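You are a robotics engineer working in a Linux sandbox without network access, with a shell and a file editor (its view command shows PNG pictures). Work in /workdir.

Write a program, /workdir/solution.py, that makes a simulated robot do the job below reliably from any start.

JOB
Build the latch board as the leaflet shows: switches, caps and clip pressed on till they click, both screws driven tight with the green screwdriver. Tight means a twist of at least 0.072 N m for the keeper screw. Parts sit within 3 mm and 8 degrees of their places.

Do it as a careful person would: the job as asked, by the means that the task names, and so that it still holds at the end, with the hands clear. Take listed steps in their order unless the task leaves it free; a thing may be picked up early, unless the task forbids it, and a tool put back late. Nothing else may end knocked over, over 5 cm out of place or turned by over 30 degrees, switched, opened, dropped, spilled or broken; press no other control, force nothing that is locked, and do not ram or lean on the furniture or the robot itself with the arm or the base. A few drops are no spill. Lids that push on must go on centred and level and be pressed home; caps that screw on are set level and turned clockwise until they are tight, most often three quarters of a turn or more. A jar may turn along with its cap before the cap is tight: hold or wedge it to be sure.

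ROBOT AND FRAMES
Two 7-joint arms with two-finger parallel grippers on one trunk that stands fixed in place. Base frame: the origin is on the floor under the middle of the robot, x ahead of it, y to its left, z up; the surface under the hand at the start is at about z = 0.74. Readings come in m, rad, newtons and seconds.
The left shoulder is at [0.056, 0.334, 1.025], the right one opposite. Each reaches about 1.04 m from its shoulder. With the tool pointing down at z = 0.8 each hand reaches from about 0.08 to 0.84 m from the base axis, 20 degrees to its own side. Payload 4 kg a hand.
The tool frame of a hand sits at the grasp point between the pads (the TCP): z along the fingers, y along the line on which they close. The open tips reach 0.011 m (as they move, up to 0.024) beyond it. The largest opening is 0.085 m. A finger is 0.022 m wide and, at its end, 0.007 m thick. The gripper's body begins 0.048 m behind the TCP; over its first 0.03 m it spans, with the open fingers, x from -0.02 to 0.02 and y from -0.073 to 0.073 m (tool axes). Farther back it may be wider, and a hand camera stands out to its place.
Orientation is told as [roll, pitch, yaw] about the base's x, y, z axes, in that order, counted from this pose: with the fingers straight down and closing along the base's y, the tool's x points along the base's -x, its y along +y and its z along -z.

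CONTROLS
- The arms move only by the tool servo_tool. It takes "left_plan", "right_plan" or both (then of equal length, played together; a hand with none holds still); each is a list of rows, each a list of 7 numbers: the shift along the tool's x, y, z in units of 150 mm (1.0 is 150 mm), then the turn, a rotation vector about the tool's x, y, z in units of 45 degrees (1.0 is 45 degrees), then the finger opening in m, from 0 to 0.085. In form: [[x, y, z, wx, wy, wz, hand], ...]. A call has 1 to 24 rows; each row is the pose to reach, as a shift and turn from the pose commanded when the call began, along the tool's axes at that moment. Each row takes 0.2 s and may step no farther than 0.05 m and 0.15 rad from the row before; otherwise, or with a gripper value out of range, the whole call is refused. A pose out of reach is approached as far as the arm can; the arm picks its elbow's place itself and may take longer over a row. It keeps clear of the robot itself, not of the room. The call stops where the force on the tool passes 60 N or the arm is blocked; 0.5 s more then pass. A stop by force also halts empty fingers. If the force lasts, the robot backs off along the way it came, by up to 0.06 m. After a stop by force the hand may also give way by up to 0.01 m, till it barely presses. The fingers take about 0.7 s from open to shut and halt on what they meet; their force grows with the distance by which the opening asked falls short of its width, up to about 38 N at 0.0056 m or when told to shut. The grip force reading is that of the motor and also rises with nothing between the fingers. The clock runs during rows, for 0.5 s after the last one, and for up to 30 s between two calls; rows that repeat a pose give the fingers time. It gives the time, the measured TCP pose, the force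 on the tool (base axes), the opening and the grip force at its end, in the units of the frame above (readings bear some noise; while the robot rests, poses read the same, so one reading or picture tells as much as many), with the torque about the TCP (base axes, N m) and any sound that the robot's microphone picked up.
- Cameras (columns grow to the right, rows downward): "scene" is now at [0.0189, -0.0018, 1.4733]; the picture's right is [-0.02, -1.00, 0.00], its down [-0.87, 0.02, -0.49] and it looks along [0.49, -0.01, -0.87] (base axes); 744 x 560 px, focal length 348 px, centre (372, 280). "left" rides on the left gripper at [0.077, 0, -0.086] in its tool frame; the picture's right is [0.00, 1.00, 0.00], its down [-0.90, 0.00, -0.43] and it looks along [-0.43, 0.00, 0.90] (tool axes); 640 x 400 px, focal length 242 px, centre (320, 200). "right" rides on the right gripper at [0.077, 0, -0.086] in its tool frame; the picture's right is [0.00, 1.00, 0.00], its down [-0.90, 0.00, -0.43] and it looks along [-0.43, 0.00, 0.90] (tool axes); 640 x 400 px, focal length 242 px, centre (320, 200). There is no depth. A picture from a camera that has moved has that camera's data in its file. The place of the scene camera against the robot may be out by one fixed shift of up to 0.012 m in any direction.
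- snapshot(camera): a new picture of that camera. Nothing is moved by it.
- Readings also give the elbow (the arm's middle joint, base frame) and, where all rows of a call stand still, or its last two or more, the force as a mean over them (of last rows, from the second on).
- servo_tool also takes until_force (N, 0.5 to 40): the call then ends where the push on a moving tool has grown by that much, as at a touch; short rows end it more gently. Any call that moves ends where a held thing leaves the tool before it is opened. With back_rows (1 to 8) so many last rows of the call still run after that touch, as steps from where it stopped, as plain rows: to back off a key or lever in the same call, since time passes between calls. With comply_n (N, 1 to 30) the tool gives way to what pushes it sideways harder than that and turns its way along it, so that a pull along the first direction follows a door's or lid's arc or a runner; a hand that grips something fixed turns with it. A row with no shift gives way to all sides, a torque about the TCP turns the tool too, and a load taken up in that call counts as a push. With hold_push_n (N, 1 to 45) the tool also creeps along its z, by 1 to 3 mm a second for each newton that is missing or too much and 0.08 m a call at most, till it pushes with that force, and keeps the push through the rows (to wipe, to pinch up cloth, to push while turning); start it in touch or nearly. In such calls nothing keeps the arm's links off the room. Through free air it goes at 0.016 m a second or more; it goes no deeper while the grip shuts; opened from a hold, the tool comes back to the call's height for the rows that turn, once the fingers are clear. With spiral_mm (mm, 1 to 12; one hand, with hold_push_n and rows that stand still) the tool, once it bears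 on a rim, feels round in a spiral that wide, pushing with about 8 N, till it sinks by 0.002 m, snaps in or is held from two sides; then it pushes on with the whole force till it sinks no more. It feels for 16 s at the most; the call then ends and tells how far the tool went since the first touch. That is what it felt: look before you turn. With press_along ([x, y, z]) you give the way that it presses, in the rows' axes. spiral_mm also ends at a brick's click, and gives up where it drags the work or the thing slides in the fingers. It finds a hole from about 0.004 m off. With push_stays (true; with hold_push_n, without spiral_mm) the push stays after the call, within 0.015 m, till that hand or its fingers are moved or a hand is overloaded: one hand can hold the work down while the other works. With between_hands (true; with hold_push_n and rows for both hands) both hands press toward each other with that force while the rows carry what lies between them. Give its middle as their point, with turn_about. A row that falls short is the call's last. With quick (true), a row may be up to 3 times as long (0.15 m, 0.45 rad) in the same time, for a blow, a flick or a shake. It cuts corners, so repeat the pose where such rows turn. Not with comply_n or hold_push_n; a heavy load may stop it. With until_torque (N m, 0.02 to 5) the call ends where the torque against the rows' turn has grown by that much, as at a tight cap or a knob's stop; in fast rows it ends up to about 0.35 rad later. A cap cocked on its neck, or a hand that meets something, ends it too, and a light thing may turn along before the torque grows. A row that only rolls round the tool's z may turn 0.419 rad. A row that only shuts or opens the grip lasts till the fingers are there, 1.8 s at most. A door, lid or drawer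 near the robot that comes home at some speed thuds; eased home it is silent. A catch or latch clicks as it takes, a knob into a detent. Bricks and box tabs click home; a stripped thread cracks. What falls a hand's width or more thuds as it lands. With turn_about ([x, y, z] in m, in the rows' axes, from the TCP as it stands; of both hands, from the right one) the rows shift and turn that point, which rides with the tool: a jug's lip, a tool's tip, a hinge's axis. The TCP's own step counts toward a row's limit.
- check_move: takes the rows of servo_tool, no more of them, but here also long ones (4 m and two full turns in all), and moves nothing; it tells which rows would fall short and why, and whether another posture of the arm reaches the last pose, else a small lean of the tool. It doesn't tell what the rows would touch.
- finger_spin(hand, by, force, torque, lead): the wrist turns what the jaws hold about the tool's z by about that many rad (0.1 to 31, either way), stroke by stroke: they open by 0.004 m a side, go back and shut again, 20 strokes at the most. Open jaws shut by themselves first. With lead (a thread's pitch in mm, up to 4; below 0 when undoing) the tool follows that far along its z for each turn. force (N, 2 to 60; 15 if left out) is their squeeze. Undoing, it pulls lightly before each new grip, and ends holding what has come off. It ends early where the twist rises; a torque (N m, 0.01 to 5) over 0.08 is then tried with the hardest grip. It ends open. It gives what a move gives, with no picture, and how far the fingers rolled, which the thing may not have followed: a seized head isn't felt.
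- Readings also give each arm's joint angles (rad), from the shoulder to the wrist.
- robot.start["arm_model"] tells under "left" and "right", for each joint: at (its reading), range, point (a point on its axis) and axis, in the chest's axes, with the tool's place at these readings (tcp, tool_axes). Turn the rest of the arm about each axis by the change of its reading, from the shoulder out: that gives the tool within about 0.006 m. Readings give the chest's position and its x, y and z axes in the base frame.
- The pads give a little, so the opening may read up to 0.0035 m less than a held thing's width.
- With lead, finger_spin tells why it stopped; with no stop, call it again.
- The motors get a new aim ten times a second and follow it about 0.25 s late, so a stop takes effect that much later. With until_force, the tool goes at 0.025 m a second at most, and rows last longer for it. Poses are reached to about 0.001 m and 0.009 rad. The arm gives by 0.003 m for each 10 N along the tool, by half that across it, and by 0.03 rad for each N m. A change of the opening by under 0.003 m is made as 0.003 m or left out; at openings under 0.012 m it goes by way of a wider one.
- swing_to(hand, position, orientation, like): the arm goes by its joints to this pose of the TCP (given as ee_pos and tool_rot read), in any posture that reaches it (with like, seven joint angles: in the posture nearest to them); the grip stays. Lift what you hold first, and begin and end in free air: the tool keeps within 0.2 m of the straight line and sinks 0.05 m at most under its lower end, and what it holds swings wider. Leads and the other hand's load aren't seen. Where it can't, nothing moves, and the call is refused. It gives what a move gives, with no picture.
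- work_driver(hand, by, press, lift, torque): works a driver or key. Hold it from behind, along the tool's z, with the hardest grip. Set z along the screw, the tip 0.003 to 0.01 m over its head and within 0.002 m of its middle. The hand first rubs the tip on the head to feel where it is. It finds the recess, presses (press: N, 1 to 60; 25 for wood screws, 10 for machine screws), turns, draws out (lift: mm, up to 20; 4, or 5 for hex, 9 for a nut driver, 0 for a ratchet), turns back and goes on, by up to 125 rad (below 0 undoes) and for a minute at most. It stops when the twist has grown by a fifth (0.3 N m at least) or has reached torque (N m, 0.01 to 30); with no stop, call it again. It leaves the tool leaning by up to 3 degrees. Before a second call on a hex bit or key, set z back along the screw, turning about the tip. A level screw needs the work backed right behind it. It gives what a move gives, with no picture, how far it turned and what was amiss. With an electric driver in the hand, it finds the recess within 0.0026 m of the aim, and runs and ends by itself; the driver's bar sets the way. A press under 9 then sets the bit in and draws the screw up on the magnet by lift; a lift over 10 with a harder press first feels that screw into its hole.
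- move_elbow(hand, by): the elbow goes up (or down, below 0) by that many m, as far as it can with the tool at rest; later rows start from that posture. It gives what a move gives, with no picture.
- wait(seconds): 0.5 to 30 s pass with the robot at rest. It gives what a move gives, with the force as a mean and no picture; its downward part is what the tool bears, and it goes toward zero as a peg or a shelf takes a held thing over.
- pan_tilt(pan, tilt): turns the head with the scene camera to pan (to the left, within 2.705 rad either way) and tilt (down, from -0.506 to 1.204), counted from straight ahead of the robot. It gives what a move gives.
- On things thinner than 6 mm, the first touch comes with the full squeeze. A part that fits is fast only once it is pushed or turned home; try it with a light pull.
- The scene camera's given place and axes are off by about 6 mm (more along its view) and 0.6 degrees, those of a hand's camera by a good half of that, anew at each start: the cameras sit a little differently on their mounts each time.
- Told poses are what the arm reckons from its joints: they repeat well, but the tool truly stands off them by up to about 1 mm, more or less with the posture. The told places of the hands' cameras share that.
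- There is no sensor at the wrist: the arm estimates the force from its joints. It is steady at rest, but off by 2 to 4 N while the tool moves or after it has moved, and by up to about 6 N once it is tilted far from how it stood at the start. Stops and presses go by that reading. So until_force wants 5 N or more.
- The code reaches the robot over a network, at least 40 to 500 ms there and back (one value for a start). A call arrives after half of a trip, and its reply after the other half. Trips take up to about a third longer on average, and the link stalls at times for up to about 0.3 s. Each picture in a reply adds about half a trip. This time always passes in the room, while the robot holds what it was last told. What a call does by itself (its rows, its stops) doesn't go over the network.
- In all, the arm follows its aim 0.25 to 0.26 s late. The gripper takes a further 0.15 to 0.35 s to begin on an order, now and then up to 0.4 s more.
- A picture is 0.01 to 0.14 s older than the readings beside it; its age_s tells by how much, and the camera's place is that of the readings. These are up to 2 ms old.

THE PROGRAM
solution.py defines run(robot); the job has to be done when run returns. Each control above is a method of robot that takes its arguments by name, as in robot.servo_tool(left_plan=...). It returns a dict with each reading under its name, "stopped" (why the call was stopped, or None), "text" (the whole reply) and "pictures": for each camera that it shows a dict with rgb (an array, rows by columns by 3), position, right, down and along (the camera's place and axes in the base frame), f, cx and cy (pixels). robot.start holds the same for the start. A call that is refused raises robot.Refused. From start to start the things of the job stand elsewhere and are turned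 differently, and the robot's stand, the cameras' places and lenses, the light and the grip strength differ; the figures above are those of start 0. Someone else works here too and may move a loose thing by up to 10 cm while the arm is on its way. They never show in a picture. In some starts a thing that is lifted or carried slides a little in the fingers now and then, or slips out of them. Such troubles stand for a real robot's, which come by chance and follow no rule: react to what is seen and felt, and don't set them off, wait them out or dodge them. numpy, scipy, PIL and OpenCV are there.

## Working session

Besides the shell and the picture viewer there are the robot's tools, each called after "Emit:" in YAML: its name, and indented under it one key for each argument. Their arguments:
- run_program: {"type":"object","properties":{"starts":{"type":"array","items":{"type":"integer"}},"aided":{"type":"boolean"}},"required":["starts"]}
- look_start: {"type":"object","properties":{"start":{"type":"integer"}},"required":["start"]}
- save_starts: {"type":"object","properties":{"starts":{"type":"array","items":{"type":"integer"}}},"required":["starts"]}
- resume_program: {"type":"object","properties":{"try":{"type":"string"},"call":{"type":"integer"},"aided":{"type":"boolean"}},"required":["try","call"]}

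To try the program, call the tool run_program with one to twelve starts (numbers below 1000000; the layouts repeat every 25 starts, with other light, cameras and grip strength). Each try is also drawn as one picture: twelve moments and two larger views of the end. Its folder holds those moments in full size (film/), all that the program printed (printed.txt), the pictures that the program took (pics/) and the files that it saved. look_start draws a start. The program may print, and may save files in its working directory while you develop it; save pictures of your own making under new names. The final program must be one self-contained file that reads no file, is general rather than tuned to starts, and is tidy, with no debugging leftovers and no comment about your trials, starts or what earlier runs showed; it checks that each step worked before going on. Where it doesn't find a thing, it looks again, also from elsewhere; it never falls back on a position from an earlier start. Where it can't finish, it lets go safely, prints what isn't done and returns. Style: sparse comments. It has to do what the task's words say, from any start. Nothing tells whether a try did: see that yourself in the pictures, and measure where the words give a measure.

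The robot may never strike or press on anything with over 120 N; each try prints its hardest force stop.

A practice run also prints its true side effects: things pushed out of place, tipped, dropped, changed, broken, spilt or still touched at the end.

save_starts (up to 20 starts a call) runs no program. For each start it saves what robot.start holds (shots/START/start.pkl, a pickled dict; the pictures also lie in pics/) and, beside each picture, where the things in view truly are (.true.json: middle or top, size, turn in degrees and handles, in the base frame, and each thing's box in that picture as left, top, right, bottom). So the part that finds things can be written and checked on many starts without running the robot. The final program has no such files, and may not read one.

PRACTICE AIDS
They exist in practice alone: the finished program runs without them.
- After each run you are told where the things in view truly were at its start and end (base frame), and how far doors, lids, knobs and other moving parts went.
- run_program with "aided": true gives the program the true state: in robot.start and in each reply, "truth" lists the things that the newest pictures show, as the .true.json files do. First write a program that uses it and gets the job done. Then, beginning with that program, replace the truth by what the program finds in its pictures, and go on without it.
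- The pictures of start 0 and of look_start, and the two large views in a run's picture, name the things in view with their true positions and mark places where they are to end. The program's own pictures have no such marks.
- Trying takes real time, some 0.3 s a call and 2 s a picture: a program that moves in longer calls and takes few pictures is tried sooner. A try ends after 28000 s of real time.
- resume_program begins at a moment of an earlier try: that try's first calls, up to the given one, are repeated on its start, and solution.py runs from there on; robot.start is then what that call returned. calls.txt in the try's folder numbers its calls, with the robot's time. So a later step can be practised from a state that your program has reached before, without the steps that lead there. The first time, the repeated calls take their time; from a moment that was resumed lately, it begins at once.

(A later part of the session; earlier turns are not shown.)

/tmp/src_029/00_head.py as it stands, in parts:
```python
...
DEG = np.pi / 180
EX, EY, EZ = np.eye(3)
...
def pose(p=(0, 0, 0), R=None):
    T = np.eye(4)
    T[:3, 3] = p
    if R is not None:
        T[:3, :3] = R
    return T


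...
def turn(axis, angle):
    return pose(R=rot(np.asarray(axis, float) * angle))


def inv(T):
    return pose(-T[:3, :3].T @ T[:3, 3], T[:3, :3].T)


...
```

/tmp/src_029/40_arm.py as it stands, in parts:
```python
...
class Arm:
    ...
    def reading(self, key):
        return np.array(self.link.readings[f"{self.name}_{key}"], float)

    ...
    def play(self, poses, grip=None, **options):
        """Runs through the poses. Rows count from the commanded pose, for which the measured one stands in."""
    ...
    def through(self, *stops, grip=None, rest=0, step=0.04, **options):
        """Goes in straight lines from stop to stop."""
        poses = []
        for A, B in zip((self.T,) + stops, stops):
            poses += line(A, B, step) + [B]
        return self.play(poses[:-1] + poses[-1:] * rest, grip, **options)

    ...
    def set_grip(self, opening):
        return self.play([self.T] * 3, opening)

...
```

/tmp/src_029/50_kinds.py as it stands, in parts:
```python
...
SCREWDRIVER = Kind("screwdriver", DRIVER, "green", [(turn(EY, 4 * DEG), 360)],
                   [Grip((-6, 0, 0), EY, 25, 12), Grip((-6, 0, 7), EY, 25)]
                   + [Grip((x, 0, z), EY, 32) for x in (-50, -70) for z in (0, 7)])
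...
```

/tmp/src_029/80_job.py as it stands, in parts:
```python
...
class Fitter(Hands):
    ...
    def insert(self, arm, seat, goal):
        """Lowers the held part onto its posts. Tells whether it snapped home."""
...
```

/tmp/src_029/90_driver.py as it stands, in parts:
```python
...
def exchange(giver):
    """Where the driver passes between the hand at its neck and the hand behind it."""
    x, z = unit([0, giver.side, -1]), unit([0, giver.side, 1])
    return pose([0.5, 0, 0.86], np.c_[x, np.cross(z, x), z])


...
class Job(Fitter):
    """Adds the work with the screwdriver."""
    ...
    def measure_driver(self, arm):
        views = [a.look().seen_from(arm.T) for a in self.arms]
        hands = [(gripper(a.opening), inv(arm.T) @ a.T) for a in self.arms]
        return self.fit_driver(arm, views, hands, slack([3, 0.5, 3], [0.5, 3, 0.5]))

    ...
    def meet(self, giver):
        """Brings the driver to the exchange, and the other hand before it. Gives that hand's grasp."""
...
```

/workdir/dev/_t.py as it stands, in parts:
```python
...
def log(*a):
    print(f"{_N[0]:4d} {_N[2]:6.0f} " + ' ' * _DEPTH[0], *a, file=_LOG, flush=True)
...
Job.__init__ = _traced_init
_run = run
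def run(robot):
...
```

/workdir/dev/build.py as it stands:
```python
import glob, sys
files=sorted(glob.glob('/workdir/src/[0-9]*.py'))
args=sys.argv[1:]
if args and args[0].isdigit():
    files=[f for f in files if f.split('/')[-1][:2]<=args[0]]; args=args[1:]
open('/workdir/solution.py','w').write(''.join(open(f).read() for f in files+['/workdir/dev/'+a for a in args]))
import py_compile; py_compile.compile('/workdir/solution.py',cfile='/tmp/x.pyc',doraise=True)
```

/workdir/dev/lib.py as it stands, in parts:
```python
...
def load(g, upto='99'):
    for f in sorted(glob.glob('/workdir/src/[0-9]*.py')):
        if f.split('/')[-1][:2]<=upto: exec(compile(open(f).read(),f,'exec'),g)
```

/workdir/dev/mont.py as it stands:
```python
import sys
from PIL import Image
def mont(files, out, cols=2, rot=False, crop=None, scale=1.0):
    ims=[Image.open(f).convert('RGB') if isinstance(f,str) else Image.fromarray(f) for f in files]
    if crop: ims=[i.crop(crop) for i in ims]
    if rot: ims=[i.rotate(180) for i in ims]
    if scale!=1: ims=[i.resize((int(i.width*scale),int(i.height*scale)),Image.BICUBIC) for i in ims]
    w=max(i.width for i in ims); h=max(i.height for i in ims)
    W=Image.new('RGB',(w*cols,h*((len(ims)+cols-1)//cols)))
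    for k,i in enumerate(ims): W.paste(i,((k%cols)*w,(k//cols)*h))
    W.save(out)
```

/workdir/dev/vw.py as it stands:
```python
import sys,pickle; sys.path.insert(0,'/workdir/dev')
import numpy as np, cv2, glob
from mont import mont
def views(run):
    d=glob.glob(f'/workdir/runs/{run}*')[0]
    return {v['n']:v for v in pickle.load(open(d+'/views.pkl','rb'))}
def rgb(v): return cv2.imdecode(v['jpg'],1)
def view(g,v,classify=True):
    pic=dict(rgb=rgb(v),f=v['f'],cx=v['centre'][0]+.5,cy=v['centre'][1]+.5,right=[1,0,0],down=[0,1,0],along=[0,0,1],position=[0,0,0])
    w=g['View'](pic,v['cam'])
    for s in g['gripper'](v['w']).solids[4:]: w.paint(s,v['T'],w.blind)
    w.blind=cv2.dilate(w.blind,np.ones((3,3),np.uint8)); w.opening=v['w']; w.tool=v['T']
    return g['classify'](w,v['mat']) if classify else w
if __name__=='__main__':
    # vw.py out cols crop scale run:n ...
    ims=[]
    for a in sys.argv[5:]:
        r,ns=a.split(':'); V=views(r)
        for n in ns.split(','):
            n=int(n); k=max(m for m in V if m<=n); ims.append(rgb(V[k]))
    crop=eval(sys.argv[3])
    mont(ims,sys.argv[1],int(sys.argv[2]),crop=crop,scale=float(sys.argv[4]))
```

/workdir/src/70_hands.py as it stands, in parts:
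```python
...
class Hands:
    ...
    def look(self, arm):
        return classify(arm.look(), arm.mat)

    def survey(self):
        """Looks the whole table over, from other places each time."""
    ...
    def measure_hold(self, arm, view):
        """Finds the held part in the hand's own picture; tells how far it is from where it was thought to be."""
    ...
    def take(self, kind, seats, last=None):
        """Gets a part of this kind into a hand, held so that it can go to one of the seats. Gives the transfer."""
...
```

```bash
cd /workdir && python - <<'E'
import sys,pickle; sys.path.insert(0,'dev')
import numpy as np
from vw import views
V=views('029_start53')
for n in V:
    if 425<n<500 or 670<n<770: print(n,V[n]['arm'],round(V[n]['w']*1000,1),V[n]['load'] and V[n]['load'][0])
E
grep -n "hand_over" -A8 runs/029_start53/log.txt | sed -n 1,50p | cut -c1-200; sed -n '483,486p;757,762p' runs/029_start53/calls.txt | cut -c1-300
```

```text
426 right 36.9 None
431 right 27.3 screwdriver
435 left 54.9 None
436 right 27.3 screwdriver
441 left 28.8 screwdriver
442 right 54.9 None
444 right 54.9 None
446 right 54.9 None
455 left 84.9 None
461 right 36.9 None
468 left 84.9 None
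473 right 36.9 None
478 right 24.5 screwdriver
481 left 54.9 None
482 right 24.5 screwdriver
487 left 31.3 screwdriver
488 right 55.2 None
490 right 55.2 None
492 right 55.2 None
494 right 55.2 None
680 right 55.2 None
682 right 55.2 None
684 right 55.2 None
692 left 31.3 screwdriver
695 left 31.3 screwdriver
696 left 31.3 screwdriver
704 left 31.3 screwdriver
713 right 55.2 None
715 right 55.2 None
717 right 55.2 None
725 left 31.3 screwdriver
728 left 31.3 screwdriver
729 left 31.3 screwdriver
743 left 85.3 None
748 right 37.2 None
753 right 27.6 screwdriver
756 left 55.2 None
757 right 27.6 screwdriver
769 right 37.2 None
386: 431    802    hand_over  R
387- 436    816        truth in hand [-2.1 -1.1 -4.4] tilt 41
388- 436    816     = measure_driver found 0.529 tip [110.5  -1.3   3.9] d[-3.  -1.5  0.5] r[ 0.1  0.4 -0.6]
389- 437    821     . l 18 {'until_force': 10} [500.3  35.1 894.2] F [-0.4  0.8  2.3] Mz0.25 w54.9 
390- 441    826        truth in hand [0.6 4.6 1.7] tilt 41
391- 442    826     = measure_driver found 0.551 tip [ -0.6   0.9 155.2] d[0.2 1.3 0.6] r[-0.7 -0.  -0. ]
392- 447    834     . l 9  [499.8  35.5 894.2] F [0.5 1.8 1.4] Mz0.15 w0.0 stopped in row 6 (left hand): the held thing left the tool
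393- 447    834    !! true_up Dropped the screwdriver slipped out
394- 447    834   !! fetch_driver Dropped the screwdriver slipped out
--
420: 478    899    hand_over  R
421- 482    907        truth in hand [ 0.1 -4.2 -0.8] tilt 79
422- 482    907     = measure_driver found 0.46 tip [112.4  -2.1  39. ] d[ 1.9 -2.7 -4.3] r[ 0.4  2.  -0.9]
423- 483    912     . l 19 {'until_force': 10} [499.9  32.5 891.9] F [-0.3  0.7  4.5] Mz0.31 w54.9 
424- 487    917        truth in hand [ 3.4  0.6 -0.2] tilt 79
425- 488    917     = measure_driver found 0.488 tip [ -0.9   1.5 153.2] d[ 0.2  1.  -2.3] r[-0.4 -0.1 -0. ]
426- 494    926    = true_up found 0.495 tip [-12.4   1.2 155.9] d[-11.5  -0.3   2.7] r[ 0.4 -3.  -0. ]
427- 501    943     truth in hand [3.7 0.6 0.2] tilt 90
428- 504    950     truth in hand [ 3.3 -0.1  0.5] tilt 90
--
616: 753   1514    hand_over  R
617- 757   1522        truth in hand [-1.2  2.7  3.5] tilt 119
618- 757   1522     = measure_driver found 0.443 tip [111.5  -0.8   6.1] d[-3.  -1.1  4.6] r[ 0.1 -1.3 -0.2]
619- 758   1527     . l 18 {'until_force': 10} [500.9  37.6 895. ] F [-0.1  1.6  0.5] Mz0.22 w55.2 
620: 761   1532    !! hand_over Trouble the second hand did not close on the screwdriver
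621- 761   1532   !! fetch_driver Trouble the second hand did not close on the screwdriver
622- 761   1532  !! drive Trouble the second hand did not close on the screwdriver
623- 761   1532  recover  the second hand did not close on the screwdriver
624- 761   1532   set_aside  R
625- 761   1532    lay_down  R [416.9   0.  752.9][0. 4. 0.] 0
626- 764   1543     . r 6 {'until_force': 6} [415.4   0.4 764.5] F [2.2 0.3 0.7] Mz0.32 w27.6 stopped in row 6 (right hand): FORCE
627- 767   1546  drive  <screw 94,30>
628- 767   1546   fetch_driver  L
--
638: 774   1556    hand_over  R
639- 779   1566        truth in hand [-1.7  3.5  3.3] tilt 119
640- 779   1566     = measure_driver found 0.452 tip [113.9  -0.7   1.1] d[ 0.  -0.4 -0.1] r[-0.1  0.3 -0.3]
641- 780   1571     . l 19 {'until_force': 10} [500.8  34.7 892.4] F [-2.5  1.4  2.9] Mz0.46 w55.2 
642: 783   1576    !! hand_over Trouble the second hand did not close on the screwdriver
643- 783   1576   !! fetch_driver Trouble the second hand did not close on the screwdriver
644- 783   1576  !! drive Trouble the second hand did not close on the screwdriver
645- 783   1576  recover  the second hand did not close on the screwdriver
646- 783   1576   set_aside  R
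647- 783   1576    lay_down  R [416.9   0.  752.9][0. 4. 0.] 0
648- 786   1586     . r 6 {'until_force': 6} [412.3  -0.  764.6] F [ 0.4 -0.2  1. ] Mz0.30 w27.6 stopped in row 6 (right hand): FORCE
649- 789   1590  drive  <screw 94,30>
650- 789   1590   fetch_driver  L
--
660: 796   1600    hand_over  R
661- 801   1609        truth in hand [-1.1  3.8  3.8] tilt 119
483 911.8 s servo_tool
484 914.0 s servo_tool
485 915.8 s servo_tool
486 917.4 s servo_tool
757 1522.4 s snapshot
758 1526.9 s servo_tool
759 1529.2 s servo_tool
760 1530.8 s servo_tool
761 1531.8 s servo_tool
762 1536.4 s servo_tool
```

```bash
cd /workdir && cat > dev/r3.py <<'E'


def _run(robot):
    job = Job(robot); job.survey()
    taker, giver = job.arms
    job.take(SCREWDRIVER, [exchange(giver)], giver)
    job.measure_hold(giver, giver.look())
    G = job.meet(giver); job.measure_driver(giver)
    D = giver.T @ giver.load.T
    taker.through(D @ G @ pose([0, 0, -0.04]), D @ G, step=0.005, rest=1, until_force=10)
    sign = -np.sign(taker.twist); log('twist', taker.twist)
    for a in range(0, 200, 8):
        T = D @ G @ turn(EZ, sign * a * DEG)
        taker.through(T, rest=2, grip=0.048)
        m0 = taker.reading('moment') @ T[:3, 2]
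        taker.play([T] * 5, 0.0)
        log(a, f"w {taker.opening*1000:.1f} M {taker.reading('moment') @ T[:3, 2] - m0:.3f} giver {giver.opening*1000:.1f}", taker.reading('wrist_force'), (inv(T) @ taker.T)[:3, 3] * 1000)
        taker.set_grip(0.048)
        if a % 48 == 0: giver.look()
E
cat dev/trace.py dev/r3.py > dev/_t.py; sed -i 's/^_run = run$/_run = run/' dev/_t.py; python dev/build.py _t.py
```

```text
(no output)
```

Emit:
run_program:
  starts: [0]
  aided: true

```text
start 0: the program ran to its end; ended at 250 s after 139 calls; force stops 0; side effects: lb driver is still touched; picture: runs/031_start0/film.png
truly, at the start (base frame, m): cam lever middle [0.417, 0.224, 0.744], turned -12.0 degrees; cam lever middle [0.852, 0.365, 0.744], turned 9.0 degrees; latch slide middle [0.542, 0.4, 0.744], turned -166.0 degrees; return spring middle [0.716, -0.169, 0.745], turned 4.0 degrees; keeper bar middle [0.787, -0.095, 0.744], turned 89.0 degrees; black microswitch middle [0.759, 0.267, 0.745], turned -128.0 degrees; red microswitch middle [0.682, 0.264, 0.745], turned 154.0 degrees; grey microswitch middle [0.617, 0.299, 0.745], turned -178.0 degrees; push cap middle [0.745, -0.017, 0.745], turned 166.0 degrees; push cap middle [0.608, 0.245, 0.745], turned 118.0 degrees; push cap middle [0.541, 0.039, 0.745], turned 137.0 degrees; push cap middle [0.508, 0.3, 0.745], turned 147.0 degrees; wire clip middle [0.753, -0.236, 0.747], turned 153.0 degrees; keeper screw middle [0.472, 0.086, 0.743], turned 158.0 degrees; keeper screw middle [0.528, 0.093, 0.743], turned 16.0 degrees; screw rest middle [0.605, -0.145, 0.749], turned -90.0 degrees
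truly, at the end (base frame, m): cam lever middle [0.417, 0.224, 0.744], turned -12.0 degrees; cam lever middle [0.852, 0.365, 0.744], turned 9.0 degrees; latch slide middle [0.542, 0.4, 0.744], turned -166.0 degrees; keeper bar middle [0.787, -0.095, 0.744], turned 89.0 degrees; black microswitch middle [0.759, 0.267, 0.745], turned -128.0 degrees; red microswitch middle [0.682, 0.264, 0.745], turned 154.0 degrees; grey microswitch middle [0.617, 0.299, 0.745], turned -178.0 degrees; push cap middle [0.608, 0.245, 0.745], turned 118.0 degrees; push cap middle [0.541, 0.039, 0.745], turned 137.0 degrees; push cap middle [0.508, 0.3, 0.745], turned 147.0 degrees; keeper screw middle [0.472, 0.086, 0.743], turned 158.0 degrees; keeper screw middle [0.528, 0.093, 0.743], turned 16.0 degrees; green screwdriver middle [0.5, -0.006, 0.859], turned -89.0 degrees; latch board middle [0.645, 0.07, 0.756], turned -90.0 degrees; screw rest middle [0.605, -0.145, 0.749], turned -90.0 degrees; latch leaflet middle [0.918, 0.087, 0.873], turned -88.0 degrees
```

```bash
cd /workdir && tail -30 runs/031_start0/log.txt | cut -c1-170; python dev/vw.py /tmp/a.png 2 None 0.8 031:$(python - <<'E'
import sys; sys.path.insert(0,'/workdir/dev')
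from vw import views
print(','.join(str(n) for n in list(views('031'))[-6:-2]))
E
)
```

```text
  63    121    truth in hand [ 1.5  0.9 -5. ] tilt 41
  65    125  8 w 30.0 M -0.070 giver 27.2 [ 1.6 -2.9  0.4] [ 0.6 -0.2 -0.1]
  68    131  16 w 29.6 M 0.042 giver 27.2 [ 0.  -1.6  1.2] [-0.3  0.2 -0.3]
  71    136  24 w 30.4 M 0.006 giver 27.2 [ 0.9 -1.9  0.8] [-0.3 -0.5 -0.2]
  74    141  32 w 32.0 M -0.013 giver 27.2 [ 0.3 -1.6  0.7] [0.6 0.1 0.1]
  77    146  40 w 33.5 M -0.014 giver 27.2 [-0.3 -1.3  3.4] [ 0.1 -0.2  0.3]
  80    152  48 w 34.8 M 0.063 giver 27.2 [-1.1 -2.2  0.9] [-0.1 -0.2 -0.2]
  82    153    truth in hand [ 1.4  0.9 -5.1] tilt 42
  84    157  56 w 35.6 M 0.050 giver 27.2 [-1.5 -0.8  1.5] [ 0.4 -0.3 -0.3]
  87    162  64 w 36.0 M -0.047 giver 27.2 [-0.6 -2.3  1.5] [-0.4 -0.8  0.3]
  90    168  72 w 34.0 M -0.042 giver 27.2 [-1.  -0.7  0.9] [ 0.1 -0.5 -0.9]
  93    173  80 w 33.5 M 0.019 giver 27.2 [-0.7  0.2  1.1] [ 0.2 -0.4 -0.2]
  96    178  88 w 33.2 M -0.076 giver 27.2 [-2.8 -1.4  0.7] [-0.2 -0.2 -0.1]
  99    184  96 w 32.0 M 0.041 giver 27.2 [-3.6 -1.6  1.9] [ 0.  -0.2 -0. ]
 101    186    truth in hand [ 1.3  0.9 -4.8] tilt 42
 103    189  104 w 32.4 M -0.022 giver 27.2 [-3.  -0.4  2.2] [-0.4 -0.8 -0.1]
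 106    194  112 w 33.5 M 0.064 giver 27.2 [-2.5 -1.7  1.7] [ 0.4 -0.6 -0.4]
 109    200  120 w 34.0 M 0.029 giver 27.2 [-2.1 -2.3  2.1] [-0.2 -0.2 -0.9]
 112    205  128 w 35.6 M -0.035 giver 27.2 [-0.6 -0.8  0.2] [ 0.3 -0.7  0.3]
 115    210  136 w 36.0 M -0.014 giver 27.2 [-0.2 -0.3  1.1] [ 0.7 -0.4  0.3]
 118    215  144 w 35.2 M 0.080 giver 26.8 [ 0.  -1.6  1.9] [ 0.  -0.2 -0.2]
 120    217    truth in hand [ 1.4  1.  -5.1] tilt 41
 122    221  152 w 34.0 M -0.034 giver 26.8 [-1.5 -3.2  2.2] [-0.1  0.  -0.4]
 125    226  160 w 32.8 M 0.049 giver 26.8 [-0.5 -2.6  4. ] [-0.3 -0.1 -0.1]
 128    231  168 w 31.6 M 0.014 giver 26.8 [-1.6 -2.8  2.2] [-0.1  0.1 -0.1]
 131    236  176 w 29.1 M 0.013 giver 26.8 [-3.9 -1.7  1.5] [-0.6  0.1  0.2]
 134    242  184 w 29.6 M -0.010 giver 26.8 [-0.3 -1.   1.9] [-0.6 -0.2  0.1]
 137    247  192 w 29.6 M -0.028 giver 26.8 [ 0.  -0.5  1.1] [ 0.8 -0.2  1. ]
 139    249    truth in hand [ 1.4  0.9 -4.7] tilt 41
 139    249  end
```

View /tmp/a.png

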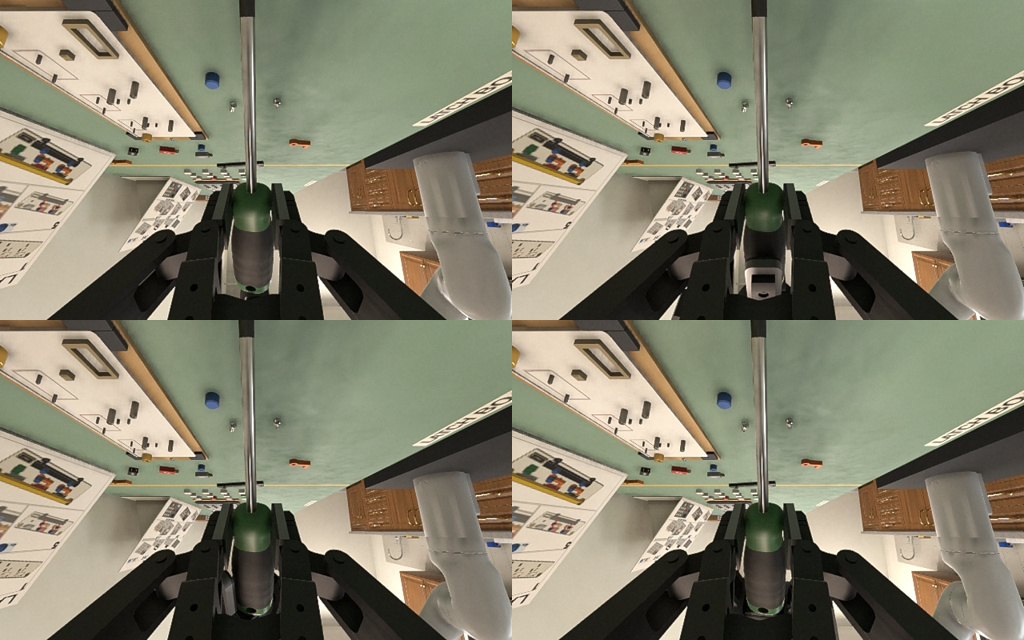

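```bash
cd /workdir && grep -h "= true_up" runs/02[4-9]*/log.txt | sed 's/.*tip \[\([^]]*\)\].*/\1/' | awk '{printf "%.1f ", sqrt($1*$1+$2*$2)}'; echo; grep -h "report" runs/029_start5[2568]/log.txt runs/02[4-8]*/log.txt | sed 's/.*\[\([^]]*\)\].*/\1/' | awk '{print sqrt($1*$1+$2*$2)}' | sort -n | tail -8; python - <<'E'
import sys,glob,pickle,collections; sys.path.insert(0,'/workdir/dev')
from vw import views
F=collections.defaultdict(list)
for r in ('029_start50','029_start52','029_start55','029_start56','029_start58','029_start61','029_start53','029_start60'):
    for n,v in views(r).items():
        if v['load']: F[v['load'][0]].append(round(v['w']*1000,1))
for k in F: print(k,sorted(set(F[k])))
E
```

```text
1.7 1.8 0.8 1.0 2.6 3.6 2.0 2.3 1.7 3.6 1.6 0.5 3.5 0.8 2.0 0.6 4.5 2.4 12.5 5.6 6.7 6.3 1.0 0.8 0.7 0.8 3.1 3.3 0.9 3.4 
3.13847
3.23883
4.42719
4.92443
5.01199
5.72189
6.05392
6.31981
black switch [16.7, 16.8, 16.9]
red switch [16.7, 16.8, 16.9, 17.2, 18.1]
grey switch [16.7, 16.8, 16.9, 17.2]
cam lever [16.1, 16.4, 40.8, 40.9]
latch slide [15.9, 16.0, 16.1]
cap [11.7, 13.5, 13.6, 13.7, 13.9, 14.0]
clip [13.9, 14.0, 14.3]
spring [9.1, 9.2, 9.5, 9.6, 9.7]
keeper bar [12.3, 12.4, 12.5, 12.7]
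screw [8.7, 8.8, 9.2]
screwdriver [24.5, 26.8, 26.9, 27.2, 27.3, 27.6, 28.7, 28.8, 28.9, 29.1, 29.6, 31.3]
```

```bash
cd /workdir && grep "report" runs/029_start5[2568]/log.txt runs/02[4-8]*/log.txt | awk -F'[][]' '{split($2,a," "); if (sqrt(a[1]^2+a[2]^2)>2.5) print}' | cut -c1-120; grep -n "approach" -B1 -A0 runs/029_start53/log.txt | grep -i "clip\|None" | head -30 | cut -c1-200
```

```text
runs/029_start55/log.txt: 531   1141   report  2 [ 2.4 -4.4  1.5] False
runs/029_start55/log.txt: 558   1220   report  5 [ 1.4 -4.2  0.4] False
runs/029_start56/log.txt: 387    774   report  3 [ 3.   0.  -3.6] False
runs/029_start56/log.txt: 405    820   report  5 [ 6.3 -0.5 -1.1] False
runs/029_start56/log.txt: 423    872   report  7 [ 2.5 -0.3 -5.4] False
runs/029_start58/log.txt: 386    696   report  2 [ 2.2 -1.3 -3.3] False
runs/029_start58/log.txt: 395    718   report  3 [ 4.8  1.1 -0.4] False
runs/029_start58/log.txt: 413    762   report  5 [ 2.9 -1.2 -3.9] False
runs/029_start58/log.txt: 422    785   report  6 [ 2.8 -0.8 -4.6] False
runs/029_start58/log.txt: 431    806   report  7 [ 3.2 -0.5 -4.9] False
runs/029_start58/log.txt: 440    828   report  8 [ 3.  -0.5 -5.6] False
runs/029_start58/log.txt: 449    850   report  9 [ 2.8 -1.  -5.9] False
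runs/024_start1/log.txt: 569   1147   report  3 [ 2.   2.1 -9. ] False
runs/024_start4/log.txt: 663   1381   report  1 [ 2.5  0.2 -4.3] False
runs/024_start4/log.txt: 684   1442   report  4 [ 2.5 -0.2 -7.9] False
runs/024_start4/log.txt: 691   1463   report  5 [ 2.7  0.  -8.3] False
runs/024_start7/log.txt: 563   1230   report  2 [ 1.5 -2.3 -3.9] False
runs/024_start7/log.txt: 570   1256   report  3 [ 5.6 -2.3 -1.7] False
runs/024_start7/log.txt: 605   1370   report  8 [ 5.7  0.5 -4.3] False
runs/028_start7/log.txt: 192   1180   report  1 [ 1.9 -2.  -1.8] False
runs/028_start7/log.txt: 201   1204   report  2 [ 1.6 -2.  -1.9] False
199: 234    412    = approach None
209: 240    422    = approach None
212: 242    427    = approach <clip r1 [ 719.  -259.9] yaw-73 s0.80>
221: 257    457    = approach None
224: 260    466    = approach None
227: 265    477    = approach None
230: 268    487    = approach None
233: 273    498    = approach None
236: 276    508    = approach None
239: 281    519    = approach None
242: 284    529    = approach None
245: 289    540    = approach None
248: 292    549    = approach None
251: 297    560    = approach <clip r1 [471.8  61.1] yaw1 s0.90>
265: 309    582    = approach <clip r0 [470.9  60.1] yaw-134 s0.96>
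411: 468    878     = approach None
```

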